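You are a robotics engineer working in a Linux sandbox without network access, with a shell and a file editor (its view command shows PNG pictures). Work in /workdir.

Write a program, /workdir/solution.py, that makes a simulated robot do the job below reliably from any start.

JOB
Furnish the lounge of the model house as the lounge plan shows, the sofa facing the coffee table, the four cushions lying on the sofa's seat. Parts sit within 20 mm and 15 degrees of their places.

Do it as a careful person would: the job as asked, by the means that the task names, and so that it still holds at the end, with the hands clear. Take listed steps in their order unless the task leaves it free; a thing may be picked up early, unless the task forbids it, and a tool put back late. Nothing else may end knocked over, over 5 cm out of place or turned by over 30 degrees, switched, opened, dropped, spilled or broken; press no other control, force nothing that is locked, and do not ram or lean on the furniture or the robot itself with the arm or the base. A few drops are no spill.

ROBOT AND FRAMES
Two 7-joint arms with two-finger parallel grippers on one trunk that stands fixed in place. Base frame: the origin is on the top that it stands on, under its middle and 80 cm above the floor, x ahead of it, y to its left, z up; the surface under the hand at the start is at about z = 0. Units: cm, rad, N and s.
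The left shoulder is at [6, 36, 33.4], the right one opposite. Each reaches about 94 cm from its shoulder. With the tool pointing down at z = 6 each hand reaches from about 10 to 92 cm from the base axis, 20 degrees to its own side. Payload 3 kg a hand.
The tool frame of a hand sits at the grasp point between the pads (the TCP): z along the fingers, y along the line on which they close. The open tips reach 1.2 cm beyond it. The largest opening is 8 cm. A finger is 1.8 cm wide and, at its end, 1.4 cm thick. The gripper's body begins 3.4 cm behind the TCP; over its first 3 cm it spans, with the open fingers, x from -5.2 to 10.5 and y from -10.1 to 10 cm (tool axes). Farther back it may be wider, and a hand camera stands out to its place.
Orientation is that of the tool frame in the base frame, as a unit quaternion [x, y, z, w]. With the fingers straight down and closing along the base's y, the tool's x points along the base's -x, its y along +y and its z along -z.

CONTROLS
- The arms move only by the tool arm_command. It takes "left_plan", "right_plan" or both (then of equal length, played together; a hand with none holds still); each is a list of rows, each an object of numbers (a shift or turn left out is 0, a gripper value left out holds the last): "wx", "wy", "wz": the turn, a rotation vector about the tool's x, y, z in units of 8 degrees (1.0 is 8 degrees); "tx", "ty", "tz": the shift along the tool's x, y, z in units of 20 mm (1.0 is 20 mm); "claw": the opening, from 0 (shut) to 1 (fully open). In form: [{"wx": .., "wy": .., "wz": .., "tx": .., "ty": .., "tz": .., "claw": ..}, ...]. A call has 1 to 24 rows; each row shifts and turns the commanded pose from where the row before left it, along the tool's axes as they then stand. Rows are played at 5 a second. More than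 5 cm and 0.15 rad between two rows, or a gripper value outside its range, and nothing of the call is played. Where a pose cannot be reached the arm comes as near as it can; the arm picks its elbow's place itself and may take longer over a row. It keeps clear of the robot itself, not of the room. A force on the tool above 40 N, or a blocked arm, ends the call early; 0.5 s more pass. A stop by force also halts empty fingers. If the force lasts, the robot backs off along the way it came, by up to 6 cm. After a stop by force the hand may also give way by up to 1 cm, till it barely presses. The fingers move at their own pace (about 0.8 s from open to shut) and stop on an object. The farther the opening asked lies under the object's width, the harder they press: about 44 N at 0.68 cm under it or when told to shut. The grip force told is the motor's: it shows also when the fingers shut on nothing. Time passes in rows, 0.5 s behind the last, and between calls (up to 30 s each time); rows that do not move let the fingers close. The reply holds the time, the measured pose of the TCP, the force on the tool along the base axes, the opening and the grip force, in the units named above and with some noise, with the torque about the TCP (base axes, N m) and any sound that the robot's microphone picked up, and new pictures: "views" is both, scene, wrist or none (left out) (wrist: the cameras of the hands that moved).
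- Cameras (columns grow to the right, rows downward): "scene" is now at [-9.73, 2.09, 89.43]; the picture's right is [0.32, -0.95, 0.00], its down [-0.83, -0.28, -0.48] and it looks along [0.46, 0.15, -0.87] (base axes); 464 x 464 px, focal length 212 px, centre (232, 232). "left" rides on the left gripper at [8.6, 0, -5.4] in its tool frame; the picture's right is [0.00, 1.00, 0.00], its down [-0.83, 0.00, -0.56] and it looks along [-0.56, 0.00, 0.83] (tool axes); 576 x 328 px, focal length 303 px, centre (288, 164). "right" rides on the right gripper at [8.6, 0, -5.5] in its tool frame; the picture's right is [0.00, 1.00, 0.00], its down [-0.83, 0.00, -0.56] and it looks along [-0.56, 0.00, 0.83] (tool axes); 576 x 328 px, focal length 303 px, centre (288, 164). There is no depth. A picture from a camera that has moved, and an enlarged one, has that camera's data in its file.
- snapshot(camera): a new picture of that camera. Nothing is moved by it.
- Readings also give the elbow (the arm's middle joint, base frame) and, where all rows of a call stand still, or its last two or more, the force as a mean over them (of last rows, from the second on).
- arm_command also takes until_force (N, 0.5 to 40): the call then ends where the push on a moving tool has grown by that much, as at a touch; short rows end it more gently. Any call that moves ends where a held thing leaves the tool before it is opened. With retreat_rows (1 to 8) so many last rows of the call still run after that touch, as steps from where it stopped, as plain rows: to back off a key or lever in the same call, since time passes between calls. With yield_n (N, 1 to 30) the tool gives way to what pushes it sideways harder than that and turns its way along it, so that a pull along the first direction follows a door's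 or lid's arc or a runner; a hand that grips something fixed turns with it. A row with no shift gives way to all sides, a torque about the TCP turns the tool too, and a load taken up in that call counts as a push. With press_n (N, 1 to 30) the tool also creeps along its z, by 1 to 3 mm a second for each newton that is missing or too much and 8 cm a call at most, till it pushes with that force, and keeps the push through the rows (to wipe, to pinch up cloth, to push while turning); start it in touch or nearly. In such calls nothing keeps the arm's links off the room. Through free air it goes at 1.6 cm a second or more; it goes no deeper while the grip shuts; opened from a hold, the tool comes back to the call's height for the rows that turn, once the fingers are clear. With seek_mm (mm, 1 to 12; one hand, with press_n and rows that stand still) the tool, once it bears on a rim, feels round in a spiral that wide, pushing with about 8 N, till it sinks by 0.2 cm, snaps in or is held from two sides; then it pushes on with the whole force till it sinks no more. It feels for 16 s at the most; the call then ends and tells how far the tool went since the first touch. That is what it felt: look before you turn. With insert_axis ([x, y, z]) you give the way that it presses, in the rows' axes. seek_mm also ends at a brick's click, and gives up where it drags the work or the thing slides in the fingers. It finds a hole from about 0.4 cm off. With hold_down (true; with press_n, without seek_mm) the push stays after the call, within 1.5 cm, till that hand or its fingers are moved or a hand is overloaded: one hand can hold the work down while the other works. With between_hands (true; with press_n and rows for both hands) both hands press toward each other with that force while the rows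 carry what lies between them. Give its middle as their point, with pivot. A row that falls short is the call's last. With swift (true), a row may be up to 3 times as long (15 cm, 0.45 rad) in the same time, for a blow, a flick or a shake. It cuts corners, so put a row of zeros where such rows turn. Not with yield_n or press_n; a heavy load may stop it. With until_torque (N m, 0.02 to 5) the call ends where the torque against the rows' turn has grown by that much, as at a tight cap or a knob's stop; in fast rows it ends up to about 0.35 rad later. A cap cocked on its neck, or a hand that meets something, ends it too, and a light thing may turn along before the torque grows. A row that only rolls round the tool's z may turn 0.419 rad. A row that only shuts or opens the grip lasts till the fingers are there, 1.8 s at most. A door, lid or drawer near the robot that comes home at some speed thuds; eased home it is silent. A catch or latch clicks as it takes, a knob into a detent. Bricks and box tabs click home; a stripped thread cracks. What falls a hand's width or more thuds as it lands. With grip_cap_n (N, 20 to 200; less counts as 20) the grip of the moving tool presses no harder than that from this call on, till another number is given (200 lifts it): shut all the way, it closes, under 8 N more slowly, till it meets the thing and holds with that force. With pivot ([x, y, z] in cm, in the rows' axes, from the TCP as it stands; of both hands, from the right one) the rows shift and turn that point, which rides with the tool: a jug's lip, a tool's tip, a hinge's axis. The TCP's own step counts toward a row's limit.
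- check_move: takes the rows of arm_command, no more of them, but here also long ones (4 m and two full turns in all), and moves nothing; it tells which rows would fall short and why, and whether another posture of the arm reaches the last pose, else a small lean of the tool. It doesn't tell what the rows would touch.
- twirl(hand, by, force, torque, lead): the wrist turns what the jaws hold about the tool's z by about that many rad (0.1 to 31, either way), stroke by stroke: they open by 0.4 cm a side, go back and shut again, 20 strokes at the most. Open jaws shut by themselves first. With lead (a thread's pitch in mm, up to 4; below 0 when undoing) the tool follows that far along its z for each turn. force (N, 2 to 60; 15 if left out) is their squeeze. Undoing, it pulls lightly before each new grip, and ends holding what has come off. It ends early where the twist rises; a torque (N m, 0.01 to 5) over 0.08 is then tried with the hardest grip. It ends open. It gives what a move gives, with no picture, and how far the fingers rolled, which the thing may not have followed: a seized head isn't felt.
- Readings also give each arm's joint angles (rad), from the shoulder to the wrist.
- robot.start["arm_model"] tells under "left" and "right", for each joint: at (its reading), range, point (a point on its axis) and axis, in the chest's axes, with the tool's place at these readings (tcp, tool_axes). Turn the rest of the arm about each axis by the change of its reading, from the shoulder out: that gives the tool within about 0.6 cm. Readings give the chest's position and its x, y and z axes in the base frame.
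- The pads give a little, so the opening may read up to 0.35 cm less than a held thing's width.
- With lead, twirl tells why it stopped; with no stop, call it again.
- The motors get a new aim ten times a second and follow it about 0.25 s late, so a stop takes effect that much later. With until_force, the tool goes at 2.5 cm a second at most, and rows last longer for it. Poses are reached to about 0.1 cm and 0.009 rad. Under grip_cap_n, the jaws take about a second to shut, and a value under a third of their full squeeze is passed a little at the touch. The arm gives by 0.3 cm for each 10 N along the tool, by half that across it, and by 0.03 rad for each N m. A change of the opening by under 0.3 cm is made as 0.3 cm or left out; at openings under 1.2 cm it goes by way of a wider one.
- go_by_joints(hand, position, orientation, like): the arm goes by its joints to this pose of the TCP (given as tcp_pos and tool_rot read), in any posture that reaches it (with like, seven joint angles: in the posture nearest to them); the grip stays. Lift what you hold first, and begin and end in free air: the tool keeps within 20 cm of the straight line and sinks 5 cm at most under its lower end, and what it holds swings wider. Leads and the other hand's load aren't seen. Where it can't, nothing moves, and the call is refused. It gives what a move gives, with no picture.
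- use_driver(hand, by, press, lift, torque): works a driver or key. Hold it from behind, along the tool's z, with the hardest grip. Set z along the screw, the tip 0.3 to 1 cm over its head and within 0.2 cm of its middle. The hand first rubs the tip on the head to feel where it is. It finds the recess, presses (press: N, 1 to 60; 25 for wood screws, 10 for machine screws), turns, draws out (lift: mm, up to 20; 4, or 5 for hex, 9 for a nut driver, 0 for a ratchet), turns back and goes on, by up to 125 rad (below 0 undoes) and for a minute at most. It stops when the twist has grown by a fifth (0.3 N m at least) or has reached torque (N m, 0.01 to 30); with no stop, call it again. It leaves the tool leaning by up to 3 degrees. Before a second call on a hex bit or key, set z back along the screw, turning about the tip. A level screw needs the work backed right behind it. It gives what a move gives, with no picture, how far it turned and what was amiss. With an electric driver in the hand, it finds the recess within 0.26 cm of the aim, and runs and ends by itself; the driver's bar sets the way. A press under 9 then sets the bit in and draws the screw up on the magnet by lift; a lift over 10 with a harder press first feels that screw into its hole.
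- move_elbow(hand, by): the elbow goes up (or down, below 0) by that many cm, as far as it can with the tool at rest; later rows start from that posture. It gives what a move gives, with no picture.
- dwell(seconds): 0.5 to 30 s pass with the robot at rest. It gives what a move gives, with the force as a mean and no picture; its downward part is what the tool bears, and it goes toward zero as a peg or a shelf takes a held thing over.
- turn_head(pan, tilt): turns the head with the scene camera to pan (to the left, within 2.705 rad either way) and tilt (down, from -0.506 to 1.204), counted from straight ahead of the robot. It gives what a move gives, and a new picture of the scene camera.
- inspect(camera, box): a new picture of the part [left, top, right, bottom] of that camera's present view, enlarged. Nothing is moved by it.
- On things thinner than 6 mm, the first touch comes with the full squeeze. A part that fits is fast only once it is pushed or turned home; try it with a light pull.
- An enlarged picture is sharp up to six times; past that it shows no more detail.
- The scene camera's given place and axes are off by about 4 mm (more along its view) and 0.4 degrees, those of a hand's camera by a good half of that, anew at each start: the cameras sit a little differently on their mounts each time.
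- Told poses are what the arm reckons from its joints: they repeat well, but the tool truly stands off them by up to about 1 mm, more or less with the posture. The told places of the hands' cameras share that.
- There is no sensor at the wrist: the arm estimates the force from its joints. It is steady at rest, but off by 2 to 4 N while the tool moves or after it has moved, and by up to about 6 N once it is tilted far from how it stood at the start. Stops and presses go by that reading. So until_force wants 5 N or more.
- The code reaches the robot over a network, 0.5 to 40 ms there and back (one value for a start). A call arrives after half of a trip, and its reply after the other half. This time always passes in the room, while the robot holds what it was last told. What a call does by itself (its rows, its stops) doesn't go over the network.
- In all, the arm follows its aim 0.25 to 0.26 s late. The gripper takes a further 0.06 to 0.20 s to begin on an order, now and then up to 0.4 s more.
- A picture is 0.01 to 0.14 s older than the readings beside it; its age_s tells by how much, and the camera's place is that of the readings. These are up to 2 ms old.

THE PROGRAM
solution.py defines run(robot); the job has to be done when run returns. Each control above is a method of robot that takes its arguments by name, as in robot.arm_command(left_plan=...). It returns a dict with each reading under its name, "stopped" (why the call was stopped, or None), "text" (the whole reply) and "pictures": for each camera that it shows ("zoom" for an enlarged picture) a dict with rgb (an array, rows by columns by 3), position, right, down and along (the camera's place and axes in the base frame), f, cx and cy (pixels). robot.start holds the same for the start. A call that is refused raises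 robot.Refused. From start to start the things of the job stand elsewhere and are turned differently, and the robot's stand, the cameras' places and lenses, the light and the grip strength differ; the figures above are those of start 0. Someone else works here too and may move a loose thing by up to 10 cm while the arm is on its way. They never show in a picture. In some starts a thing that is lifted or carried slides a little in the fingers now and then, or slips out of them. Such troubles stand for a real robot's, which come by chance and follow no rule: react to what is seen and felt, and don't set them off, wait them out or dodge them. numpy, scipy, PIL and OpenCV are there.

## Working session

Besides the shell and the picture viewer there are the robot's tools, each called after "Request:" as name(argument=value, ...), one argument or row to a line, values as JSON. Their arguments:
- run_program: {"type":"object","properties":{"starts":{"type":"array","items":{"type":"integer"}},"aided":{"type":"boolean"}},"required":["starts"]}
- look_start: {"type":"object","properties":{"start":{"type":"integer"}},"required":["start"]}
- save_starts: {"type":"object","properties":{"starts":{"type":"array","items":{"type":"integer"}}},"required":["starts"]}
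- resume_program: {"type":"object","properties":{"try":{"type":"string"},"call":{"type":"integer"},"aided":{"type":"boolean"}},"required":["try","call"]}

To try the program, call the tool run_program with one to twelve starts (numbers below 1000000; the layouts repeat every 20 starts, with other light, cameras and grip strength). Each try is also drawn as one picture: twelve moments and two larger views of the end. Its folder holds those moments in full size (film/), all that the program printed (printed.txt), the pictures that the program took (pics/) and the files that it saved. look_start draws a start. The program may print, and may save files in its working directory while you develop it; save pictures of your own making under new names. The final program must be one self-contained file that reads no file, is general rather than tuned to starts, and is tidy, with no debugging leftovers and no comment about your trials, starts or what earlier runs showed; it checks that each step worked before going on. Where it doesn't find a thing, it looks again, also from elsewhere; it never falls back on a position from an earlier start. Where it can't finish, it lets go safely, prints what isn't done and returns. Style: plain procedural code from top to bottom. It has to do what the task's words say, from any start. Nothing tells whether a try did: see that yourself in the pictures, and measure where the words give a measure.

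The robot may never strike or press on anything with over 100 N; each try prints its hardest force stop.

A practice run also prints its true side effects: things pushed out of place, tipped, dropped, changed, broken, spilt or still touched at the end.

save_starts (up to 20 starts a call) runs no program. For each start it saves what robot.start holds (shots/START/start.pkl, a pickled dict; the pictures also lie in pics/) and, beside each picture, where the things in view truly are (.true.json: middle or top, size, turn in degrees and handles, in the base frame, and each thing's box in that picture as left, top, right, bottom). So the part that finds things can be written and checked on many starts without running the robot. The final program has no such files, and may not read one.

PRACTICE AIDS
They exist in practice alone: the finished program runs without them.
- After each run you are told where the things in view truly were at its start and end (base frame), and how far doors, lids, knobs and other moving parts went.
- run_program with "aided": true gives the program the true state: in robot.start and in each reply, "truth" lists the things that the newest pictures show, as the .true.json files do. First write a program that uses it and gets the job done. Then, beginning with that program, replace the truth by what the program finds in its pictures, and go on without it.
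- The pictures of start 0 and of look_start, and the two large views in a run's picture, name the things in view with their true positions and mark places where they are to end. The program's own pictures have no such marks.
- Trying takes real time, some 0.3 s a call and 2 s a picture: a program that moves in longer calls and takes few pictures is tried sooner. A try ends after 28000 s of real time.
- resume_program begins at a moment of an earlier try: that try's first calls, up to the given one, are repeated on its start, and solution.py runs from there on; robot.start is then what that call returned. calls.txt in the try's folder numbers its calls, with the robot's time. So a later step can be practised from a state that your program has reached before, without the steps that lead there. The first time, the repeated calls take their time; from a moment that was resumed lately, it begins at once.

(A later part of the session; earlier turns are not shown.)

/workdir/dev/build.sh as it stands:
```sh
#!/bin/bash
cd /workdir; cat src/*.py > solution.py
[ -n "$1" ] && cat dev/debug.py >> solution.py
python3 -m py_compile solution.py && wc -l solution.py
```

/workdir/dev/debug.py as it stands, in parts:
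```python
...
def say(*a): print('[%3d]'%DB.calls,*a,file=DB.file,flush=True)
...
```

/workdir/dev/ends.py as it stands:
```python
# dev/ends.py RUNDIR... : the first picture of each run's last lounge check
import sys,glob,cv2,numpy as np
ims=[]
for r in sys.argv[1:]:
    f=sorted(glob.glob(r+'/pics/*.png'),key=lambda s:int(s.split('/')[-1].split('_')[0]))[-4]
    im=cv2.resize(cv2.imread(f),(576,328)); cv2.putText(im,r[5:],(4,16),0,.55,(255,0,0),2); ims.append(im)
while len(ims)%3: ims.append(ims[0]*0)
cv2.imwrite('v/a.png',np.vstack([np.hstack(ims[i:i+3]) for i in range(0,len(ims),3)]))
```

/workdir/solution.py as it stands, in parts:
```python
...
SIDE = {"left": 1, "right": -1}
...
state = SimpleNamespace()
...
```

```bash
cd /workdir && cat src/g_work.py
```

```text
# ---------------------------------------------------------------- planning one move

def aim(part):
    """The pose to set a part down at: by its spot on the plan, following its base as far as the plan allows."""
    spot, wanted = state.house @ pose(part.spot), state.house @ pose(part.spot + (0, part.nudge, 0))
    if part.base is not None:
        base = state.parts[part.base]
        turn = wrap(yaw_of(base.pose) - yaw_of(state.house), 360 / base.kind.symmetry)
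        offset = part.spot + (0, part.nudge, 0) - (*base.spot[:2], 0)
        wanted = pose((*base.pose[:2, 3], 0), yaw_of(state.house) + turn) @ pose(offset)
    return pose((spot - wanted)[:3, 3] * (1 - 1.3 / max(1.3, distance(wanted, spot)))) @ wanted


def in_place(part, slack=0.0):
    """Whether a part stands well within the job's limits; a slack of up to 1 comes nearer to them."""
    if part.pose is None or not supported(part):
        return False
    turn = wrap(yaw_of(part.pose) - yaw_of(state.house), 360 / part.kind.symmetry)
    return (distance(part.pose, state.house @ pose(part.spot)) < 1.55 + 0.25 * slack
            and distance(part.pose, aim(part)) < 0.7 + 1.6 * slack ** 2 and lean_of(part.pose) < 10
            and abs(turn) < min(7.5 + 4.5 * slack, 40 * (1 + slack) / part.kind.radius))


def supported(part):
    """Whether what a part is to stand on or against is in its place."""
    return part.base is None or in_place(state.parts[part.base], 1)


def leg_holds():
    """Tool poses in the console's frame that pinch one of its legs, from under its top round to over its feet."""
    turn, end, side, flip, slant = grid((0, 180), (-6.1, 6.1), [1.1], (90, 270), (42, 54, 90, 126, 138, 180)).T
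    legs = pose(np.column_stack([end, side, np.where(slant <= 90, 1.45, 0.3)]), roll=-slant)
    return pose(yaw=turn) @ legs @ pose((0, 0, 0.6), flip) @ DOWN


def grasps(part, source, askew):
    """Tool poses that can take a part lying at a pose, their costs and the width that they span.

    They are square to the part or askew: a small part from any side, a table from end to end, a fallen lamp by its
    stem. A coffee table that is overturned or leans sideways is taken from end to end, a fallen console by a leg."""
    kind, lying, span = part.kind, fallen(source), part.kind.span if askew else part.kind.width
    outline = place(source, fill(kind.solids, 9))
    turns = ROUND if (askew or lying) and kind.radius < 2 else np.add(kind.turns, 90 * askew)
    offsets, grips = [0] if askew else kind.offsets, [kind.grip]
    if kind is COFFEE_TABLE and (lean_of(source) > 60 or abs(source[2, 1]) > max(0.18, abs(source[2, 0]))):
        turns, offsets, span = (90, 270), (-1.3, 0, 1.3), kind.span
    elif askew and lying and kind is LAMP:
        grips, span = (1.8, 3.2, 4.6), LEG_SPAN
    elif askew and kind.radius < 2:
        source = pose((*outline.mean(0)[:2], outline[:, 2].min()))
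    pitches = np.arange(-kind.pitch, kind.pitch + 1, 12) + 180 * (lean_of(source) > 120)
    turn, pitch, offset, grip = grid(turns, pitches, offsets, grips).T
    poses = source @ pose(np.outer(grip, (0, 0, 1)), turn) @ pose(np.outer(offset, (1, 0, 0)), pitch=pitch) @ DOWN
    if lying and kind is CONSOLE:
        poses, offset, span = source @ leg_holds(), 0, LEG_SPAN
    tips = place(poses, corners((-0.9, 0.9, -2, 2, 1.2, 1.2)))[..., 2].min(1)
    ground = np.maximum(outline[:, 2].min(), lying * np.minimum(state.fixed[cells(poses[:, :3, 3])], FLOOR))
    poses = raised(poses, np.maximum(0, ground + 0.03 - tips))
    cost = (180 - lean_of(poses)) / 15 + abs(offset) / kind.radius * 3 + 5 * abs(poses[:, 2, 1])
    for failed in part.failed:
        alike = distance(poses, failed) < 0.8
        cost += alike * (4 * (angle_between(poses, failed) < 20) + 2 * (abs(poses[:, :3, 1] @ failed[:3, 1]) > 0.9))
    cost += 100 * ((abs(poses[:, 2, 1]) > 0.2) | (lean_of(poses) < 125))
    return poses, cost, span


def crowding(maps, poses, points):
    """A cost that grows as a body comes near the things on the map, and is 100 or more where it runs into them."""
    points = place(poses, points)
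    index = cells(points)
    overlaps = np.array([np.maximum(heights[index] - points[..., 2], 0).max(-1) for heights in maps])
    return (10, 3, 1.2, 0.5) @ np.minimum(overlaps[:4], 1.5) + 0.12 * overlaps[4] + 100 * (overlaps[0] > 1.2)


def plan_moves(part, source, targets, extra=0.0, askew=False):
    """The ways to take a part from a pose to any of the targets, each with its cost."""
    picks, costs, span = grasps(part, source, askew)
    without, whole = height_map(part), height_map(part)
    stamp(whole, source, part.kind.solids)
    without, whole = [[widened(heights, margin) for margin in (0, 0.2, 0.5, 0.9, 1.4)] for heights in (without, whole)]
    taking, releasing = [fill(finger_solids(span + gap), 0.4) for gap in (PICK_GAP, RELEASE_GAP)]
    costs = costs + crowding(without, picks, taking) + 2 * crowding(whole, picks, HAND_UNDERSIDE)
    kept = np.argsort(costs)[:120]
    picks, costs = picks[kept], costs[kept]
    drops = targets[:, None] @ np.linalg.inv(source) @ picks
    costs = costs + [crowding(without, each, releasing) + 2 * crowding(without, each, HAND_UNDERSIDE) for each in drops]
    body = fill(part.kind.solids[:1], 0.5)
    occupied = shortfall(without[0], targets, body) > 0.4
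    uneven = np.ptp(without[2][cells(place(targets, body))], axis=1) > 0.2
    costs += (extra + np.where(fallen(targets), 12 * uneven, 100 * occupied))[:, None]
    moves = []
    for hand in SIDE:
        total = costs + (180 - lean_of(drops)) / 15 + abs(twist(hand, picks)[0] - twist(hand, drops)[0]) / 250
        total += sum(np.maximum(strain(hand, poses), strain(hand, raised(poses, 6))) for poses in (picks, drops))
        total += 0.5 * (distance(tool(hand), parking(hand)) < 3)
        for index, best in enumerate(total.argmin(0)):
            moves.append(SimpleNamespace(cost=total[best, index], hand=hand, span=span,
                                         grasp=picks[index], release=drops[best, index]))
    return moves


def onward(part, stops, targets, extra=0.0):
    """What it costs to take a part on from each of the stops to any of the targets."""
    return np.array([3 + min(move.cost for move in plan_moves(part, stop, targets, extra)) for stop in stops])


def handover_poses(part, avoid=None):
    """Upright poses at a few free, level spots that both arms reach, well away from a point if one is given.

    A fallen table needs so much room that flat things on the bench are put up with."""
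    spots = place(state.house, grid(np.arange(-28, 8, 1.0), np.arange(-62, -4, 1.0), [0]))
    spots[:, 2] = state.fixed[cells(spots)]
    heights, bare = height_map(part), 0.55 if fallen(part.pose) and part.kind.radius > 2 else 0.1
    on_floor, on_bench, in_the_open = [cv2.distanceTransform(np.uint8(free), cv2.DIST_L2, 5)[cells(spots)] * CELL
                                       for free in (abs(heights - FLOOR) < 0.1, heights < bare, heights < 6.5)]
    room = np.maximum(on_floor, on_bench) - part.kind.radius
    cost = sum(strain(hand, pose(spots + (0, 0, 8)) @ DOWN) for hand in SIDE) + 3 * ramp(room, 6, 0)
    cost += 1000 * (room < 0.5) + 2 * ramp(in_the_open, 13, 7) + np.linalg.norm(spots - part.last_seen, axis=1) / 40
    if avoid is not None:
        cost += 10 * ramp(np.linalg.norm(spots - avoid, axis=1), 14, 6)
    chosen = []
    for _ in range(3):
        chosen.append(spots[np.argmin(cost)])
        cost += 2 * (np.linalg.norm(spots - chosen[-1], axis=1) < 6)
    turns = np.arange(0, 360 if fallen(part.pose) else 360 / part.kind.symmetry, 45)
    return np.vstack([pose(spot, turns) for spot in chosen])


def choose_move(part, limit, avoid=None):
    """The cheapest move under a limit that the robot can make, or None.

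    It goes straight to the part's place, a little farther off its neighbour if a finger needs that, or else to a spot
    where the other hand or another grasp can take the part. A part that has fallen over is first stood up at such
    a spot, from upside down by way of its side. A part that is hemmed in may be taken there askew. With a point to
    avoid, the part is only set aside."""
    kind, stops = part.kind, handover_poses(part, avoid)
    alike = np.arange(0, 360, 360 / kind.symmetry)
    if avoid is not None or fallen(part.pose):
        goals, extra = stops @ rest_of(kind, part.pose).then, 0.0
        if fallen(goals[0]):
            extra = np.tile(onward(part, goals, stops @ rest_of(kind, goals[0]).then).clip(0, 30), len(alike))
            goals = np.vstack([goals @ pose(yaw=turn) for turn in alike])
        stops = stops @ pose(rest_of(kind, part.pose).pose[:3, 3] - part.pose[:3, 3]) @ part.pose
    else:
        shift, turn = grid(np.unique([0, 0.2 * np.sign(part.nudge)]), alike).T
        goals, extra = aim(part) @ pose(np.outer(shift, (0, 1, 0)), turn), 25 * abs(shift)
    later = onward(part, stops, goals, extra)
    moves = plan_moves(part, part.pose, goals, extra) + plan_moves(part, part.pose, stops, later)
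    if kind.span:
        risk = 20 if kind is PALM and not fallen(part.pose) else 5
        moves += plan_moves(part, part.pose, stops, later + risk, askew=True)
    for move in sorted(moves, key=lambda move: move.cost)[:30]:
        if move.cost < limit:
            make_way(move.hand)
            there = route(move.hand, tool(move.hand), hover(part, move.grasp))
            on = route(move.hand, move.grasp, move.release, part, np.linalg.inv(part.pose) @ move.grasp)
            if reachable(move.hand, [*thinned(there, 10), move.grasp, *thinned(on, 11), move.release]):
                return move
    return None


# ---------------------------------------------------------------- making one move

def hover(part, grasp):
    return raised(grasp, 5 + 0.7 * part.kind.radius)


def holding(hand, part):
    """Whether no loss was felt and the opening fits the part; a leg or a stem is too thin to tell from nothing."""
    lost = "left the tool" in (state.readings["stopped"] or "")
    narrowest = part.kind.width if part.kind is CUSHION else part.span
    return not lost and narrowest - 0.65 < opening(hand) < part.span + 0.55


def pick(part, hand, grasp):
    """Takes hold of a part after a last look at it. Returns the tool's pose in the part's frame, or None.

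    A part that this look misses has to be found again. If it is then still in the same place, it was only hidden."""
    hold = np.linalg.inv(part.pose) @ grasp
    if not glide(hand, hover(part, grasp)):
        part.failed.append(grasp)
        return None
    seen = glance(hand, part, part.pose)
    if seen is not None:
        note(part, seen)
    elif all(distance(part.pose, earlier) > 0.5 for earlier in part.missed):
        print(f"The {part.name} isn't seen where it was.")
        part.missed.append(part.pose)
        return None
    grasp = part.pose @ hold
    set_jaws(hand, part.span + PICK_GAP)
    if move_over(hand, grasp) and lower(hand, grasp) < part.kind.spare:
        hold = np.linalg.inv(part.pose) @ tool(hand)
        set_jaws(hand, 0, part.kind.force)
        if holding(hand, part):
            return hold
    print(f"The fingers didn't get hold of the {part.name}.")
    part.failed.append(grasp)
    withdraw(hand, part)
    return None


def withdraw(hand, part):
    """Opens the fingers a little and rises straight out of the way; from a leg it first backs out under the top."""
    if opening(hand) < part.span + PICK_GAP - 0.2:
        set_jaws(hand, max(opening(hand), part.span - 0.1) + RELEASE_GAP)
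    if part.span == LEG_SPAN:
        follow(hand, [tool(hand) @ pose((0, 0, -2.5))], 0.7)
    end = hover(part, tool(hand))
    rise(hand, 2.5, 0.7)
    follow(hand, [end], 2)
    sweep = fill(finger_solids(8) + finger_solids(5), 0.7)
    rise(hand, max(0, shortfall(widened(height_map(), 1), tool(hand), sweep) + 1))
    set_jaws(hand, 8)


def carry(part, hand, hold, target):
    """Carries a held part to above a target pose; True if it arrives in the fingers."""
    path = route(hand, tool(hand), target @ hold, part, hold)
    return rise(hand, 1.2, 0.5) and follow(hand, path, 2.0) and holding(hand, part)


def put_down(hand, part, hold):
    """Sets a part that can't be carried on down at the nearest free spot, or else where it is."""
    options = handover_poses(part) @ rest_of(part.kind, tool(hand) @ np.linalg.inv(hold)).pose
    carry(part, hand, hold, options[np.argmin(angle_between(options @ hold, tool(hand)))])
    if holding(hand, part):
        lower(hand, raised(tool(hand), hold[2, 3] - tool(hand)[2, 3] - 0.3))


def make_move(part, move):
    """One try at moving a part. Afterwards its pose is known again, or None if it has to be looked for.

    If something stops it on the way, the lounge is measured anew."""
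    hand, part.span = move.hand, move.span
    target = move.release @ np.linalg.inv(move.grasp) @ part.pose
    hold = pick(part, hand, move.grasp)
    if hold is None:
        return
    release = raised(target @ hold, 0.12 if part.kind is CUSHION else -0.3)
    arrived = carry(part, hand, hold, target) and move_over(hand, release, 1.0) and lower(hand, release) < 1.3
    blocked = holding(hand, part) and not arrived
    if blocked:
        print(f"The {part.name} can't be set down where it was to go.")
        part.failed.append(move.grasp)
        put_down(hand, part, hold)
    elif not holding(hand, part):
        print(f"The {part.name} slipped out of the fingers.")
    resting = tool(hand) @ np.linalg.inv(hold)
    part.pose, part.last_seen = None, place(resting, [part.kind.key])[0]
    part.last_seen[2] = min(part.last_seen[2], 5)
    withdraw(hand, part)
    if distance(resting, target) < 1.5:
        seen = glance(hand, part, raised(resting, target[2, 3] - resting[2, 3]))
        if seen is not None:
            note(part, seen)
    if blocked:
        check_lounge()


# ---------------------------------------------------------------- the job

def check_house():
    """Follows the house if it has been shifted, for it stands loose on the bench."""
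    views = scan(place(state.house, [(-11, -24, FLOOR)])[0])
    if views:
        seeds = pose(grid(*[np.arange(-6, 6.1, 0.4)] * 2, [0])) @ state.house
        found, score = refine(house_model(), seeds, views, 0.4, (0.3, 0.7, 0, 0, 0), (-11, -24, 0))
        if score > 0.6 and distance(found, state.house) > 0.5:
            fix_house(found)


def check_lounge():
    """Measures every part in the lounge anew."""
    views = scan(place(state.house, [(0, -10, 3)])[0], 1.4, 90)
    for part in state.parts.values():
        if part.pose is not None and distance(part.pose, state.house @ pose(part.spot)) < 5:
            fits = sightings(part, views, part.last_seen, 1.5)
            if fits:
                note(part, fits[0][0])
            if not in_place(part) or not fits:
                locate(part)


def set_aside(part, avoid):
    """Takes a part to a free spot away from a point; True if it has left where it was."""
    origin = part.pose if locate(part) else None
    for _ in range(3):
        move = None if part.pose is None else choose_move(part, 90, avoid)
        if move is None:
            break
        make_move(part, move)
        if locate(part) and distance(part.pose, origin) > 3:
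            return True
    return False


def riders(piece):
    """The smaller parts that stand on a piece."""
    return [other for other in state.parts.values() if other.pose is not None
            and other.kind.radius < piece.kind.radius and other.pose[2, 3] > piece.pose[2, 3] + 1
            and inside(other.pose[None, :3, 3], piece.pose, piece.kind.solids, 0.6)[0]]


def make_room(part):
    """Sets aside the largest pieces that hem a part in or hide it, each after its riders, till the part can follow.

    The lamp is so tall that it can be in the hand's way from farther off."""
    near = [other for other in state.parts.values()
            if other is not part and other.kind is not SOFA and other.pose is not None
            and inside(part.last_seen[None], other.pose, other.kind.solids, 11 if other.kind is LAMP else 5)[0]]
    near.sort(key=lambda other: -np.ptp(fill(other.kind.solids, 9), axis=0).sum())
    for sequence in [(*riders(piece), piece, part) for piece in near[:2]]:
        if all(set_aside(each, part.last_seen) for each in sequence):
            return


def furnish():
    """Moves the parts in the plan's order, then checks them all, and goes round again for what is amiss.

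    A part that is hemmed in waits for a later round, when its neighbours may be gone; at last room is made for it."""
    for limit, slack in ((10, 0), (20, 0.3), (40, 0.5), (90, 0.6), (90, 0.8), (90, 0.9), (90, 1)):
        for part in state.parts.values():
            for _ in range(7):
                if in_place(part, slack) or not supported(part) or not locate(part) or in_place(part, slack):
                    break
                move = choose_move(part, max(limit, 40) if state.fixed[cells(part.last_seen)] else limit)
                if move is None:
                    break
                make_move(part, move)
            if 0.5 <= slack < 1 and part.last_seen is not None and supported(part) and not in_place(part, 1):
                make_room(part)
        check_house()
        check_lounge()
        if all(in_place(part, slack) for part in state.parts.values()):
            return


def let_go():
    """Sets down whatever a hand still holds, opens it and lifts it clear."""
    for hand in SIDE:
        if opening(hand) < 7.5:
            if state.readings[hand + "_grasp_force"] > 5:
                lower(hand, raised(tool(hand), 1.3 - tool(hand)[2, 3]))
                set_jaws(hand, opening(hand) + RELEASE_GAP)
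            rise(hand, 10, 1)


def get_ready():
    """Lifts both hands out of the way, opens them and checks their cameras."""
    for hand in SIDE:
        rise(hand, 47 - tool(hand)[2, 3])
    for hand in SIDE:
        follow(hand, [parking(hand, 47)])
        set_jaws(hand, 8)
        calibrate(hand)


def run(robot):
    state.robot, state.readings, state.random = robot, robot.start, np.random.default_rng(0)
    state.cameras, state.clutter, state.parts = {}, np.zeros((0, 3)), {}
    for name, kind, spot, base, nudge in PLAN:
        state.parts[name] = SimpleNamespace(name=name, kind=kind, spot=np.array(spot), base=base, nudge=nudge,
                                            pose=None, last_seen=None, span=None, failed=[], missed=[], mistaken=[])
    try:
        get_ready()
        house = find_house()
        if house is None:
            print("Not done: the model house wasn't found, so nothing was moved.")
            return
        fix_house(house)
        survey(0)
        furnish()
        for hand in SIDE:
            park(hand)
    except robot.Refused as refusal:
        print("The robot refused a command:", refusal)
        let_go()
    left = [part.name for part in state.parts.values() if not in_place(part, 1)]
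    print("Not done: " + ", ".join(left) if left else "The lounge is furnished as the plan shows.")
```

Request:
run_program(
  starts=[221,222,223,226,238,239],
)

```text
start 221: the program ran to its end; ended at 845 s after 482 calls; force stops 0; side effects: none; picture: runs/063_start221/film.png
truly, at the start (base frame, cm): miniature grey sofa middle [30.0, 28.0, 3.2], turned 0.0 degrees; miniature console table middle [35.3, -15.0, 1.9], turned -88.0 degrees; miniature potted palm middle [47.0, -30.6, 1.1], turned 5.0 degrees; miniature floor lamp middle [41.4, -27.3, 4.2], turned -176.0 degrees; miniature coffee table middle [38.8, -21.9, 1.1], turned -77.0 degrees; miniature box tree middle [59.7, 16.3, 12.8], turned -90.0 degrees; miniature log middle [58.7, 17.0, 4.4], turned -90.0 degrees; miniature log middle [58.9, 17.8, 4.7], turned -90.0 degrees; miniature log middle [59.0, 18.5, 4.4], turned -90.0 degrees; miniature log middle [58.7, 18.4, 3.5], turned -90.0 degrees; model house middle [45.0, 26.0, 20.6], turned -90.0 degrees; keep box lid middle [65.6, -35.0, 5.9], turned to -0.0 degrees (shut 0.0, open 105.0); miniature armchair middle [48.0, -24.5, 1.8], turned -10.0 degrees; floor veneer strip middle [52.0, -32.5, 0.1], turned 0.0 degrees; floor veneer strip middle [52.0, -35.7, 0.1], turned 2.0 degrees; miniature armchair middle [47.5, -16.5, 1.8], turned 5.0 degrees
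truly, at the end (base frame, cm): miniature grey sofa middle [44.2, 15.8, 3.2], turned -90.0 degrees; miniature cushion middle [50.1, 17.0, 3.7], turned 90.0 degrees; miniature cushion middle [46.0, 17.3, 3.7], turned -1.0 degrees; miniature cushion middle [41.9, 17.0, 3.7], turned 0.0 degrees; miniature cushion middle [38.3, 17.1, 3.7], turned -180.0 degrees; miniature console table middle [43.8, 9.4, 3.1], turned -90.0 degrees; miniature potted palm middle [47.6, 9.7, 6.0], turned -93.0 degrees; miniature floor lamp middle [54.3, 9.2, 5.4], turned -89.0 degrees; miniature coffee table middle [43.8, 24.1, 2.3], turned -90.0 degrees
truly, parts that move: keep box lid turns from 0 (shut) to 105 (open) degrees: -0 at the start, -0 to -0 on the way, -0 at the end; engraver hood turns from 0 (shut) to 135 (open) degrees: -0 at the start, -0 to -0 on the way, -0 at the end; right work clamp turns from 0 (shut) to 90 (open) degrees: 90 at the start, 90 to 90 on the way, 90 at the end; curing box door turns from 0 (shut) to 115 (open) degrees: 0 at the start, 0 to 0 on the way, 0 at the end; miniature lamp switch slides from 0 (shut) to 4 (open) mm: 0 at the start, 0 to 0 on the way, 0 at the end
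The lounge is furnished as the plan shows.

start 222: the program ran to its end; ended at 743 s after 410 calls; force stops 0; side effects: none; picture: runs/063_start222/film.png
truly, at the start (base frame, cm): miniature grey sofa middle [30.0, 28.0, 3.2], turned 0.0 degrees; miniature console table middle [36.8, -12.8, 1.9], turned -91.0 degrees; miniature floor lamp middle [54.4, -26.4, 4.2], turned 108.0 degrees; miniature coffee table middle [39.8, -26.2, 1.1], turned -121.0 degrees; miniature box tree middle [59.7, 16.3, 12.8], turned -90.0 degrees; miniature log middle [58.7, 17.0, 4.4], turned -90.0 degrees; miniature log middle [58.9, 17.8, 4.7], turned -90.0 degrees; miniature log middle [59.0, 18.5, 4.4], turned -90.0 degrees; miniature log middle [59.0, 16.5, 3.4], turned -90.0 degrees; model house middle [45.0, 26.0, 20.6], turned -90.0 degrees; miniature log middle [58.7, 18.4, 3.5], turned -90.0 degrees; curing box door middle [51.0, -69.6, 15.2], turned to 0.0 degrees (shut 0.0, open 115.0); keep box lid middle [65.6, -35.0, 5.9], turned to -0.0 degrees (shut 0.0, open 105.0); resin armchair print middle [48.5, -46.1, 2.2], turned 0.0 degrees; resin footstool print middle [48.5, -53.6, 1.5], turned 0.0 degrees; steel drip tray middle [48.5, -49.6, 0.6], turned -90.0 degrees
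truly, at the end (base frame, cm): miniature grey sofa middle [43.8, 15.6, 3.2], turned -90.0 degrees; miniature cushion middle [38.0, 16.9, 3.7], turned 90.0 degrees; miniature cushion middle [41.8, 17.1, 3.7], turned -90.0 degrees; miniature cushion middle [45.6, 16.9, 3.7], turned 0.0 degrees; miniature cushion middle [49.3, 16.9, 3.7], turned 90.0 degrees; miniature console table middle [43.7, 9.3, 3.1], turned -90.0 degrees; miniature potted palm middle [47.0, 9.2, 6.0], turned -89.0 degrees; miniature floor lamp middle [54.1, 9.1, 5.4], turned -93.0 degrees; miniature coffee table middle [44.1, 24.1, 2.3], turned -90.0 degrees
truly, parts that move: curing box door turns from 0 (shut) to 115 (open) degrees: 0 at the start, 0 to 0 on the way, 0 at the end; keep box lid turns from 0 (shut) to 105 (open) degrees: -0 at the start, -0 to -0 on the way, -0 at the end; engraver hood turns from 0 (shut) to 135 (open) degrees: -0 at the start, -0 to -0 on the way, -0 at the end; right work clamp turns from 0 (shut) to 90 (open) degrees: 90 at the start, 90 to 90 on the way, 90 at the end; miniature lamp switch slides from 0 (shut) to 4 (open) mm: 0 at the start, 0 to 0 on the way, 0 at the end
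The lounge is furnished as the plan shows.

start 223: the program ran to its end; ended at 873 s after 487 calls; force stops 0; side effects: none; picture: runs/063_start223/film.png
truly, at the start (base frame, cm): miniature grey sofa middle [30.0, 58.0, 3.2], turned 0.0 degrees; miniature console table middle [35.3, 14.4, 1.9], turned -84.0 degrees; miniature floor lamp middle [30.5, -5.2, 4.2], turned 108.0 degrees; miniature coffee table middle [39.9, 5.1, 1.1], turned -80.0 degrees; miniature box tree middle [59.7, 46.3, 12.8], turned -90.0 degrees; keep box lid middle [65.6, -5.0, 5.9], turned to -0.0 degrees (shut 0.0, open 105.0); miniature armchair middle [48.0, 5.5, 1.8], turned -10.0 degrees; model house middle [45.0, 56.0, 20.6], turned -90.0 degrees; miniature armchair middle [47.5, 13.5, 1.8], turned 5.0 degrees; miniature rug middle [62.4, 11.2, 0.1], its own corners [[55.4, 16.6, 0.1], [55.3, 6.8, 0.1], [69.2, 6.0, 0.1], [69.3, 15.8, 0.1]], 100% lying open; floor veneer strip middle [52.0, -2.5, 0.1], turned 0.0 degrees; wooden keep box middle [66.0, -5.0, 2.8], turned -90.0 degrees; floor veneer strip middle [52.0, -5.7, 0.1], turned 2.0 degrees; miniature log middle [58.9, 47.8, 4.7], turned -90.0 degrees; miniature log middle [58.7, 47.0, 4.4], turned -90.0 degrees; miniature log middle [59.0, 48.5, 4.4], turned -90.0 degrees
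truly, at the end (base frame, cm): miniature grey sofa middle [43.9, 45.9, 3.2], turned -89.0 degrees; miniature cushion middle [37.9, 47.3, 3.7], turned 91.0 degrees; miniature cushion middle [45.7, 47.3, 3.7], turned 1.0 degrees; miniature cushion middle [41.7, 47.2, 3.7], turned -180.0 degrees; miniature cushion middle [49.5, 47.2, 3.7], turned -179.0 degrees; miniature console table middle [44.0, 39.6, 3.1], turned -90.0 degrees; miniature potted palm middle [47.2, 39.6, 6.0], turned -91.0 degrees; miniature floor lamp middle [54.1, 39.3, 5.4], turned -88.0 degrees; miniature coffee table middle [44.0, 54.3, 2.3], turned -90.0 degrees
truly, parts that move: keep box lid turns from 0 (shut) to 105 (open) degrees: -0 at the start, -0 to -0 on the way, -0 at the end; curing box door turns from 0 (shut) to 115 (open) degrees: 0 at the start, 0 to 0 on the way, 0 at the end; miniature lamp switch slides from 0 (shut) to 4 (open) mm: 0 at the start, 0 to 0 on the way, 0 at the end
The front blue cushion slipped out of the fingers.
The lounge is furnished as the plan shows.

start 226: the program ran to its end; ended at 847 s after 488 calls; force stops 0; side effects: none; picture: runs/063_start226/film.png
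truly, at the start (base frame, cm): miniature grey sofa middle [30.0, 53.0, 3.2], turned 0.0 degrees; miniature console table middle [30.6, 9.9, 1.9], turned -81.0 degrees; miniature floor lamp middle [23.4, -3.3, 4.2], turned 88.0 degrees; miniature coffee table middle [39.6, 3.4, 1.1], turned -105.0 degrees; miniature box tree middle [59.7, 41.3, 12.8], turned -90.0 degrees; keep box lid middle [65.6, -10.0, 5.9], turned to -0.0 degrees (shut 0.0, open 105.0); miniature armchair middle [48.0, 0.5, 1.8], turned -10.0 degrees; wooden keep box middle [66.0, -10.0, 2.8], turned -90.0 degrees; floor veneer strip middle [52.0, -7.5, 0.1], turned 0.0 degrees; floor veneer strip middle [52.0, -10.7, 0.1], turned 2.0 degrees; model house middle [45.0, 51.0, 20.6], turned -90.0 degrees; miniature armchair middle [47.5, 8.5, 1.8], turned 5.0 degrees; miniature rug middle [62.4, 6.2, 0.1], its own corners [[55.4, 11.7, 0.1], [55.3, 1.8, 0.1], [69.2, 1.0, 0.1], [69.3, 10.8, 0.1]], 100% lying open; miniature log middle [58.9, 42.8, 4.7], turned -90.0 degrees; miniature log middle [58.7, 42.0, 4.4], turned -90.0 degrees; miniature log middle [59.0, 43.5, 4.4], turned -90.0 degrees
truly, at the end (base frame, cm): miniature grey sofa middle [44.2, 40.8, 3.2], turned -89.0 degrees; miniature cushion middle [38.2, 42.1, 3.7], turned 1.0 degrees; miniature cushion middle [42.0, 42.3, 3.7], turned 1.0 degrees; miniature cushion middle [46.1, 42.2, 3.7], turned 91.0 degrees; miniature cushion middle [49.7, 42.2, 3.7], turned 0.0 degrees; miniature console table middle [44.3, 34.5, 3.1], turned 91.0 degrees; miniature potted palm middle [47.7, 34.6, 6.0], turned -86.0 degrees; miniature floor lamp middle [54.2, 34.1, 5.4], turned -89.0 degrees; miniature coffee table middle [44.0, 49.1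, 2.3], turned -90.0 degrees
truly, parts that move: keep box lid turns from 0 (shut) to 105 (open) degrees: -0 at the start, -0 to -0 on the way, -0 at the end; curing box door turns from 0 (shut) to 115 (open) degrees: 0 at the start, 0 to 0 on the way, 0 at the end; miniature lamp switch slides from 0 (shut) to 4 (open) mm: 0 at the start, 0 to 0 on the way, -0 at the end
The lounge is furnished as the plan shows.

start 238: the program ran to its end; ended at 942 s after 538 calls; force stops 0; side effects: none; picture: runs/063_start238/film.png
truly, at the start (base frame, cm): miniature grey sofa middle [30.0, 68.0, 3.2], turned 0.0 degrees; miniature console table middle [35.8, 24.7, 1.9], turned -85.0 degrees; miniature floor lamp middle [46.4, 9.5, 4.2], turned -177.0 degrees; miniature coffee table middle [33.3, 18.5, 1.1], turned -89.0 degrees; keep box lid middle [65.6, 5.0, 5.9], turned to -0.0 degrees (shut 0.0, open 105.0); wooden keep box middle [66.0, 5.0, 2.8], turned -90.0 degrees; miniature box tree middle [59.7, 56.3, 12.8], turned -90.0 degrees; floor veneer strip middle [52.9, 8.2, 0.1], turned 3.0 degrees; floor veneer strip middle [52.0, 4.3, 0.1], turned 2.0 degrees; sanding block middle [66.0, -8.5, 1.5], turned 0.0 degrees; resin armchair print middle [48.5, -6.1, 2.2], turned 0.0 degrees; miniature armchair middle [48.0, 15.5, 1.8], turned -10.0 degrees; miniature rug middle [62.4, 21.2, 0.1], its own corners [[55.4, 26.6, 0.1], [55.4, 16.8, 0.1], [69.2, 16.0, 0.1], [69.3, 25.8, 0.1]], 100% lying open; model house middle [45.0, 66.0, 20.6], turned -90.0 degrees; steel drip tray middle [48.5, -9.6, 0.6], turned -90.0 degrees; miniature armchair middle [47.5, 23.5, 1.8], turned 5.0 degrees
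truly, at the end (base frame, cm): miniature grey sofa middle [44.0, 55.9, 3.2], turned -90.0 degrees; miniature cushion middle [38.2, 57.4, 3.7], turned 91.0 degrees; miniature cushion middle [42.1, 57.3, 3.7], turned 0.0 degrees; miniature cushion middle [45.8, 57.3, 3.7], turned 1.0 degrees; miniature cushion middle [49.7, 57.4, 3.7], turned 0.0 degrees; miniature console table middle [44.3, 49.6, 3.1], turned 90.0 degrees; miniature potted palm middle [47.8, 49.8, 6.0], turned -91.0 degrees; miniature floor lamp middle [54.3, 49.3, 5.4], turned -89.0 degrees; miniature coffee table middle [44.1, 64.4, 2.3], turned 90.0 degrees
truly, parts that move: keep box lid turns from 0 (shut) to 105 (open) degrees: -0 at the start, -0 to -0 on the way, -0 at the end; miniature lamp switch slides from 0 (shut) to 4 (open) mm: -0 at the start, -0 to -0 on the way, 0 at the end; curing box door turns from 0 (shut) to 115 (open) degrees: 0 at the start, 0 to 0 on the way, 0 at the end
The lounge is furnished as the plan shows.

start 239: the program ran to its end; ended at 882 s after 537 calls; force stops 1, the hardest at 40 N; side effects: none; picture: runs/063_start239/film.png
truly, at the start (base frame, cm): miniature grey sofa middle [30.0, 63.0, 3.2], turned 0.0 degrees; miniature cushion middle [48.5, 4.3, 0.5], turned 136.0 degrees; miniature console table middle [32.6, 18.2, 1.9], turned -109.0 degrees; miniature floor lamp middle [32.2, 0.7, 4.2], turned -175.0 degrees; miniature coffee table middle [40.8, 8.0, 1.1], turned 12.0 degrees; keep box lid middle [65.6, 0.0, 5.9], turned to -0.0 degrees (shut 0.0, open 105.0); floor veneer strip middle [52.0, 2.5, 0.1], turned 0.0 degrees; floor veneer strip middle [52.0, -0.7, 0.1], turned 2.0 degrees; miniature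 armchair middle [48.0, 10.5, 1.8], turned -10.0 degrees; resin armchair print middle [48.5, -11.1, 2.2], turned 0.0 degrees; wooden keep box middle [66.0, 0.0, 2.8], turned -90.0 degrees; soft dusting brush middle [37.5, -4.6, 0.5], turned -1.0 degrees; miniature armchair middle [47.5, 18.5, 1.8], turned 5.0 degrees; steel drip tray middle [48.5, -14.6, 0.6], turned -90.0 degrees; miniature box tree middle [59.7, 51.3, 12.8], turned -90.0 degrees; sanding block middle [66.0, -13.5, 1.5], turned 0.0 degrees
truly, at the end (base frame, cm): miniature grey sofa middle [44.2, 50.6, 3.2], turned -90.0 degrees; miniature cushion middle [38.1, 51.9, 3.7], turned -89.0 degrees; miniature cushion middle [46.0, 52.0, 3.7], turned 91.0 degrees; miniature cushion middle [42.2, 51.8, 3.7], turned 90.0 degrees; miniature cushion middle [49.8, 52.0, 3.7], turned 91.0 degrees; miniature console table middle [44.3, 44.4, 3.1], turned -90.0 degrees; miniature potted palm middle [47.9, 44.3, 6.0], turned -93.0 degrees; miniature floor lamp middle [54.2, 44.2, 5.4], turned -91.0 degrees; miniature coffee table middle [44.1, 59.1, 2.3], turned 90.0 degrees
truly, parts that move: keep box lid turns from 0 (shut) to 105 (open) degrees: -0 at the start, -0 to -0 on the way, -0 at the end; miniature lamp switch slides from 0 (shut) to 4 (open) mm: 0 at the start, 0 to 0 on the way, -0 at the end; curing box door turns from 0 (shut) to 115 (open) degrees: 0 at the start, 0 to 0 on the way, 0 at the end
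The lounge is furnished as the plan shows.
```

```bash
cd /workdir && python3 dev/ends.py runs/063_start* ; ls runs/063_start239 runs/063_start239/film; cat runs/063_start239/printed.txt; grep -n -i -E "stop|force" runs/063_start239/calls.txt | head; head -5 runs/063_start239/calls.txt; cat dev/debug.py; cat dev/short.sh; cat dev/cap.py
```

```text
runs/063_start239:
calls.txt
film
film.png
pics
printed.txt
solution.py

runs/063_start239/film:
00_0s.png
01_46s.png
02_103s.png
03_176s.png
04_220s.png
05_274s.png
06_325s.png
07_409s.png
08_513s.png
09_635s.png
10_749s.png
11_882s.png
The lounge is furnished as the plan shows.
1 0.9 s arm_command
2 2.5 s arm_command
3 3.9 s arm_command
4 3.9 s snapshot
5 8.1 s arm_command


# ======== debug wrapper (practice only)
import pickle, time, functools
KN={'miniature grey sofa':SOFA,'miniature cushion':CUSHION,'miniature console table':CONSOLE,'miniature potted palm':PALM,'miniature floor lamp':LAMP,'miniature coffee table':COFFEE_TABLE}
LOG=[]; DB=SimpleNamespace(truth=[],calls=0,t0=time.time(),file=None,tag='',n=0,all={})
def say(*a): print('[%3d]'%DB.calls,*a,file=DB.file,flush=True)
def r2(v,n=2): return np.round(np.asarray(v,float),n).tolist()
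class Proxy:
    def __init__(s,r): s.r=r; s.start=r.start; s.Refused=r.Refused
    def __getattr__(s,n):
        def f(**k):
            DB.calls+=1; out=getattr(s.r,n)(**k)
            if n in('snapshot','inspect'): DB.truth=out.get('truth') or []
            if out.get('stopped'): say('   STOP',n,out['stopped'],'w',[out.get(h+'_gripper_width') for h in SIDE])
            snd=[l for l in out['text'].split('\n') if 'sound' in l or 'heard' in l]
            if snd: say('   SOUND',snd)
            if n=='check_move' and 'short' in out['text']: say('   CHECK',list(k)[0],len(list(k.values())[0]),'rows',out['text'][out['text'].find('('):][:110])
            if n=='go_by_joints' and abs(np.subtract(state.readings[k['hand']+'_joint angles'],k['like'])).max()>.9: say('   BYJOINTS',k['hand'],state.readings[k['hand']+'_tcp_pos'],state.readings[k['hand']+'_joint angles'])
            return out
        return f
def terr(kind,P):
    if P is None: return 'none'
    c=[t for t in DB.truth if KN.get(t['name']) is kind]
    if not c: return 'at %s (no truth)'%r2(P[:3,3],1)
    t=min(c,key=lambda t:np.linalg.norm(np.array(t['centre'])-P[:3,3]))
    return 'err %s yaw %.0f lean %.0f/%s'%(','.join('%.2f'%x for x in place(P,[(0,0,t['size'][2]/2)])[0]-t['centre']),wrap(yaw_of(P)-t['yaw']-90,360/kind.symmetry),lean_of(P),t['tilt'])
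def hook(name,after,before=None):
    f=globals()[name]
    def g(*a,**k):
        if before: before(*a,**k)
        out=f(*a,**k)
        try: after(out,*a,**k)
        except Exception as e: say('DEBUGERR',name,repr(e))
        return out
    globals()[name]=g
def _mv(out,picture,camera,hidden):
    p=dict(picture); p['rgb']=cv2.imencode('.png',p['rgb'])[1]; out.id=len(LOG)
    LOG.append(dict(picture=p,shift=camera.shift,hidden=hidden,truth=DB.truth,call=DB.calls,readings={k:v for k,v in state.readings.items() if k not in('pictures','truth')},tag=DB.tag))
hook('make_view',_mv)
EV=[]
def tag(t): return lambda *a,**k: setattr(DB,'tag',t+' '+' '.join(x.name for x in a if hasattr(x,'name')))
hook('calibrate',lambda o,h: say('calib',h,r2(state.cameras[h].shift),state.cameras[h].sure),tag('calib'))
hook('fix_house',lambda _,o: say('house',r2(o[:3,3]),r2(yaw_of(o))))
hook('scan',lambda o,t,zoom=1,yaw=0,slant=0:(say(' scan',r2(t,1),round(zoom,1),yaw,'views',[v.id for v in o]),EV.append(('scan',[v.id for v in o],t,zoom,state.clutter.astype(np.float32)))),tag('scan'))
def _se(o,kind,views,spots,count,hd):
    nm=[k for k,v in KN.items() if v is kind][0][10:]
    if o and o[0][1]>kind.least-.06 or len(spots)<2000: say('   search'+' PERCHED'*bool(hd>0),nm,'; '.join('%.2f %s'%(s,terr(kind,p))+(' tint %.2f'%blueness(p,views) if kind is CUSHION else '') if i<count and s>kind.least-.06 else '%.2f'%s for i,(p,s) in enumerate([x for x in o if kind is not CUSHION or len(spots)<2000 or lean_of(x[0])<45][:count+1])))
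hook('search',_se)
def _rf(o,*a,**k): DB.last=o
hook('refine',_rf)
hook('glance',lambda o,h,part,e:(say('  glance',part.name,'#%d'%(len(LOG)-1),'%.2f'%DB.last[1],terr(part.kind,DB.last[0]),'' if o is not None else 'REJECTED'),EV.append(('glance',len(LOG)-1,part.name,e))),tag('glance'))
hook('check_house',lambda o: say('HOUSE CHECK %.2f'%DB.last[1],r2(DB.last[0][:3,3]),r2(yaw_of(DB.last[0])),'was',r2(state.house[:3,3]),r2(yaw_of(state.house))))
DB.pm=[]
hook('plan_moves',lambda o,*a,**k: DB.pm.append(min(m.cost for m in o) if o else 999))
def _pm(o,part,limit,avoid=None):
    aside=avoid is not None
    o=o and (o.hand+' ASKEW'*bool(abs(o.cost-DB.pm[-1])<1e-6 and part.kind.span),o.grasp,o.release)
    say(' plan'+' ASIDE'*aside,part.name,'direct/via',r2(DB.pm[-3 if part.kind.span else -2:],1),*((o[0],'pick',r2(o[1][:3,3],1),'yaw %.0f lean %.0f'%(yaw_of(o[1]),180-lean_of(o[1])),'drop',r2(o[2][:3,3],1),'yaw %.0f lean %.0f'%(yaw_of(o[2]),180-lean_of(o[2]))) if o else ['NONE']))
hook('choose_move',_pm)
hook('follow',lambda o,h,poses,*a,**k: o or state.readings['stopped'] or say('   FELL SHORT',h,r2(tool(h)[:3,3],1),'of',r2(poses[-1][:3,3],1),'elbows',state.readings['left_elbow'],state.readings['right_elbow'],'q',state.readings[h+'_joint angles'],[l for l in state.readings['text'].split('\n') if 'short' in l or 'reach' in l]))
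hook('lower',lambda o,h,t: say('  lower stop %.2f'%o,'F',state.readings[h+'_contact_force']))
hook('pick',lambda o,part,h,*a: say('  pick','ok' if o is not None else 'FAILED','w',opening(h)))
hook('park',lambda o,h: abs(np.subtract(state.readings[h+'_joint angles'],PARKED_JOINTS)).max()>.1 and say('  PARKED ODD',h,state.readings[h+'_joint angles']))
hook('carry',lambda o,part,h,*a: say('  carry',o,'w',opening(h),'at',r2(tool(h)[:3,3],1)))
hook('make_move',lambda o,part,*a: say('MOVED',part.name,in_place(part),'t=%.0f clock %.0f'%(time.time()-DB.t0,state.readings['clock'])))
_run=run
def run(robot):
    DB.file=open('log.txt','w')
    try:
        _run(Proxy(robot))
    finally:
        pickle.dump(dict(views=LOG,events=EV,house=getattr(state,'house',None)),open('log.pkl','wb'))
        import resource; say('END t=%.0f cpu=%.0f rss=%d'%(time.time()-DB.t0,time.process_time(),resource.getrusage(0).ru_maxrss/1024))
#!/bin/bash
# only what went wrong in a run
grep -a "STOP\|FAILED\|REJECTED\|NONE\|SOUND\|FELL\|BYJOINTS\|CHECK\|MOVED.*False\|carry False\|END" $1/log.txt | grep -v "as much as was asked" | sed 's/ the commanded pose.*//; s/arm_command stopped in //' | cut -c1-${W:-150} | head -${N:-25}


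def _cap(*a,**k):
    if DB.calls>620: raise SystemExit('cap')
hook('scan',lambda *a,**k:None,_cap)
```

View /workdir/v/a.png

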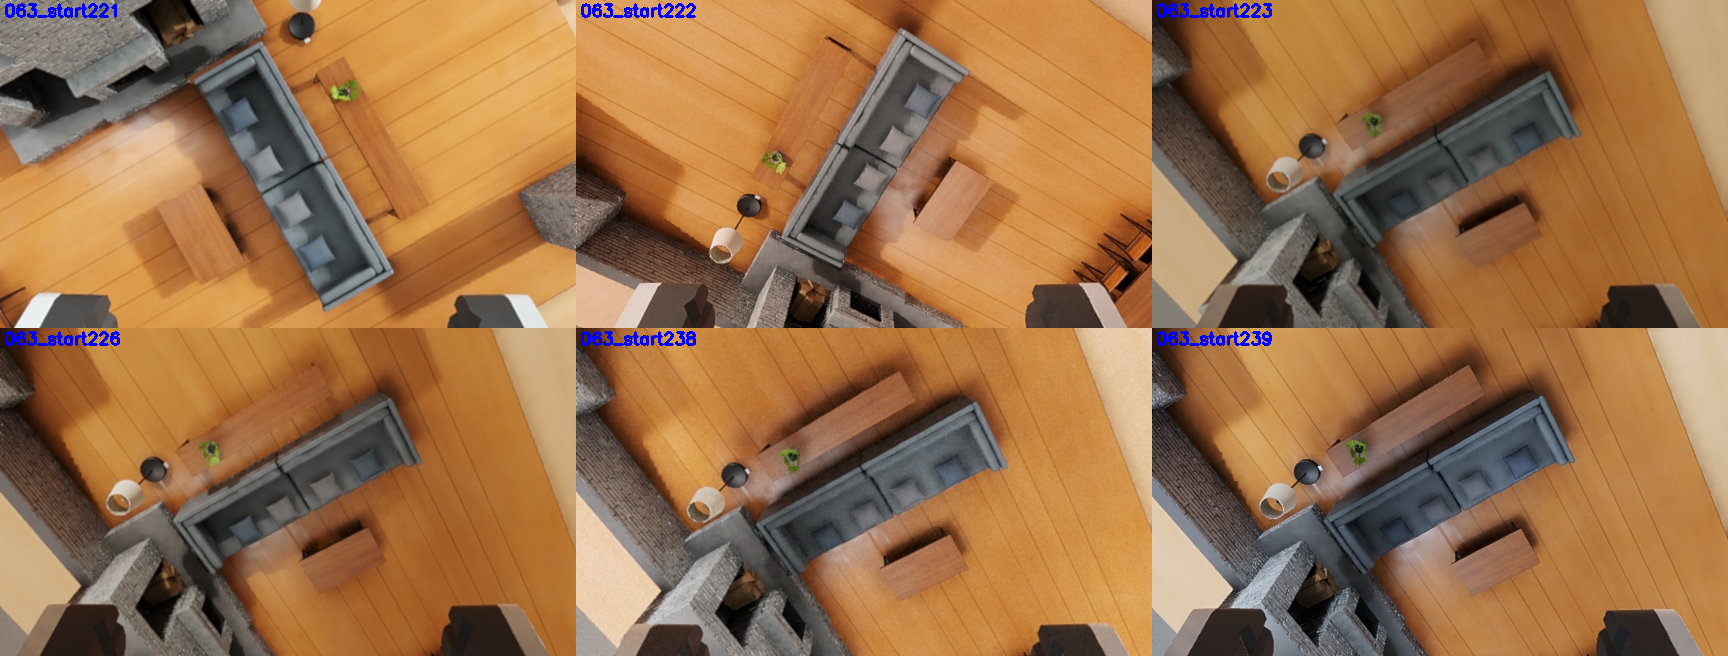

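```bash
cd /workdir
cp solution.py dev/solution_v21_tidy.py
python3 - <<'E'
import re
s=open('dev/debug.py').read()
s=s.replace("""if out.get('stopped'): say('   STOP',n,out['stopped'],'w',[out.get(h+'_gripper_width') for h in SIDE])""",
"""if out.get('stopped'): say('   STOP',n,out['stopped'],'w',[out.get(h+'_gripper_width') for h in SIDE])
            if out.get('stopped') and '40' in out['stopped']: say('   HARD',k,'BEFORE',{a:b for a,b in state.readings.items() if a not in('pictures','truth','text')},'AFTER',out['text'])""")
open('dev/debug.py','w').write(s)
E
dev/build.sh debug
```

```text
1378 solution.py
```

Request:
run_program(
  starts=[239,214],
  aided=true,
)

```text
start 239: the program ran to its end; ended at 863 s after 537 calls; force stops 0; side effects: none; picture: runs/064_start239/film.png
truly, at the start (base frame, cm): miniature grey sofa middle [30.0, 63.0, 3.2], turned 0.0 degrees; miniature cushion middle [48.5, 4.3, 0.5], turned 136.0 degrees; miniature console table middle [32.6, 18.2, 1.9], turned -109.0 degrees; miniature floor lamp middle [32.2, 0.7, 4.2], turned -175.0 degrees; miniature coffee table middle [40.8, 8.0, 1.1], turned 12.0 degrees; keep box lid middle [65.6, 0.0, 5.9], turned to -0.0 degrees (shut 0.0, open 105.0); floor veneer strip middle [52.0, 2.5, 0.1], turned 0.0 degrees; floor veneer strip middle [52.0, -0.7, 0.1], turned 2.0 degrees; miniature armchair middle [48.0, 10.5, 1.8], turned -10.0 degrees; resin armchair print middle [48.5, -11.1, 2.2], turned 0.0 degrees; wooden keep box middle [66.0, 0.0, 2.8], turned -90.0 degrees; soft dusting brush middle [37.5, -4.6, 0.5], turned -1.0 degrees; miniature armchair middle [47.5, 18.5, 1.8], turned 5.0 degrees; steel drip tray middle [48.5, -14.6, 0.6], turned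 -90.0 degrees; miniature box tree middle [59.7, 51.3, 12.8], turned -90.0 degrees; sanding block middle [66.0, -13.5, 1.5], turned 0.0 degrees
truly, at the end (base frame, cm): miniature grey sofa middle [43.9, 50.8, 3.2], turned -90.0 degrees; miniature cushion middle [37.7, 52.1, 3.7], turned -90.0 degrees; miniature cushion middle [45.7, 52.2, 3.7], turned 91.0 degrees; miniature cushion middle [41.8, 52.1, 3.7], turned 0.0 degrees; miniature cushion middle [49.5, 52.1, 3.7], turned 91.0 degrees; miniature console table middle [43.9, 44.5, 3.1], turned -89.0 degrees; miniature potted palm middle [47.3, 44.6, 6.0], turned -89.0 degrees; miniature floor lamp middle [54.1, 44.2, 5.4], turned -93.0 degrees; miniature coffee table middle [44.1, 59.1, 2.3], turned 90.0 degrees
truly, parts that move: keep box lid turns from 0 (shut) to 105 (open) degrees: -0 at the start, -0 to -0 on the way, -0 at the end; miniature lamp switch slides from 0 (shut) to 4 (open) mm: 0 at the start, 0 to 0 on the way, 0 at the end; curing box door turns from 0 (shut) to 115 (open) degrees: 0 at the start, 0 to 0 on the way, 0 at the end
The coffee table slipped out of the fingers.
The front grey cushion slipped out of the fingers.
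The lounge is furnished as the plan shows.

start 214: the program ran to its end; ended at 812 s after 475 calls; force stops 0; side effects: none; picture: runs/064_start214/film.png
truly, at the start (base frame, cm): miniature grey sofa middle [30.0, 28.0, 3.2], turned 0.0 degrees; miniature console table middle [35.4, -14.5, 1.9], turned -74.0 degrees; miniature floor lamp middle [24.5, -26.7, 4.2], turned -151.0 degrees; miniature coffee table middle [36.0, -21.5, 1.1], turned -93.0 degrees; miniature box tree middle [59.7, 16.3, 12.8], turned -90.0 degrees; model house middle [45.0, 26.0, 20.6], turned -90.0 degrees; miniature log middle [58.7, 17.0, 4.4], turned -90.0 degrees; miniature log middle [58.9, 17.8, 4.7], turned -90.0 degrees; miniature log middle [59.0, 18.5, 4.4], turned -90.0 degrees; miniature log middle [59.0, 16.5, 3.4], turned -90.0 degrees; miniature log middle [58.7, 18.4, 3.5], turned -90.0 degrees; miniature log middle [58.7, 17.7, 3.4], turned -90.0 degrees; miniature log middle [58.9, 19.0, 3.4], turned -90.0 degrees; keep box lid middle [65.6, -35.0, 5.9], turned to -0.0 degrees (shut 0.0, open 105.0); curing box door middle [51.0, -69.6, 15.2], turned to 0.0 degrees (shut 0.0, open 115.0); resin armchair print middle [48.5, -46.1, 2.2], turned 0.0 degrees
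truly, at the end (base frame, cm): miniature grey sofa middle [44.3, 15.6, 3.2], turned -90.0 degrees; miniature cushion middle [38.1, 16.9, 3.7], turned 180.0 degrees; miniature cushion middle [45.9, 16.9, 3.7], turned 0.0 degrees; miniature cushion middle [42.1, 16.9, 3.7], turned 90.0 degrees; miniature cushion middle [49.7, 16.9, 3.7], turned 0.0 degrees; miniature console table middle [44.0, 9.3, 3.1], turned -90.0 degrees; miniature potted palm middle [47.4, 9.2, 6.0], turned -92.0 degrees; miniature floor lamp middle [54.3, 9.1, 5.4], turned -87.0 degrees; miniature coffee table middle [43.9, 24.0, 2.3], turned -90.0 degrees
truly, parts that move: keep box lid turns from 0 (shut) to 105 (open) degrees: -0 at the start, -0 to -0 on the way, -0 at the end; curing box door turns from 0 (shut) to 115 (open) degrees: 0 at the start, 0 to 0 on the way, 0 at the end; engraver hood turns from 0 (shut) to 135 (open) degrees: -0 at the start, -0 to -0 on the way, -0 at the end; right work clamp turns from 0 (shut) to 90 (open) degrees: 90 at the start, 90 to 90 on the way, 90 at the end; miniature lamp switch slides from 0 (shut) to 4 (open) mm: 0 at the start, 0 to 0 on the way, 0 at the end
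The lounge is furnished as the plan shows.
```

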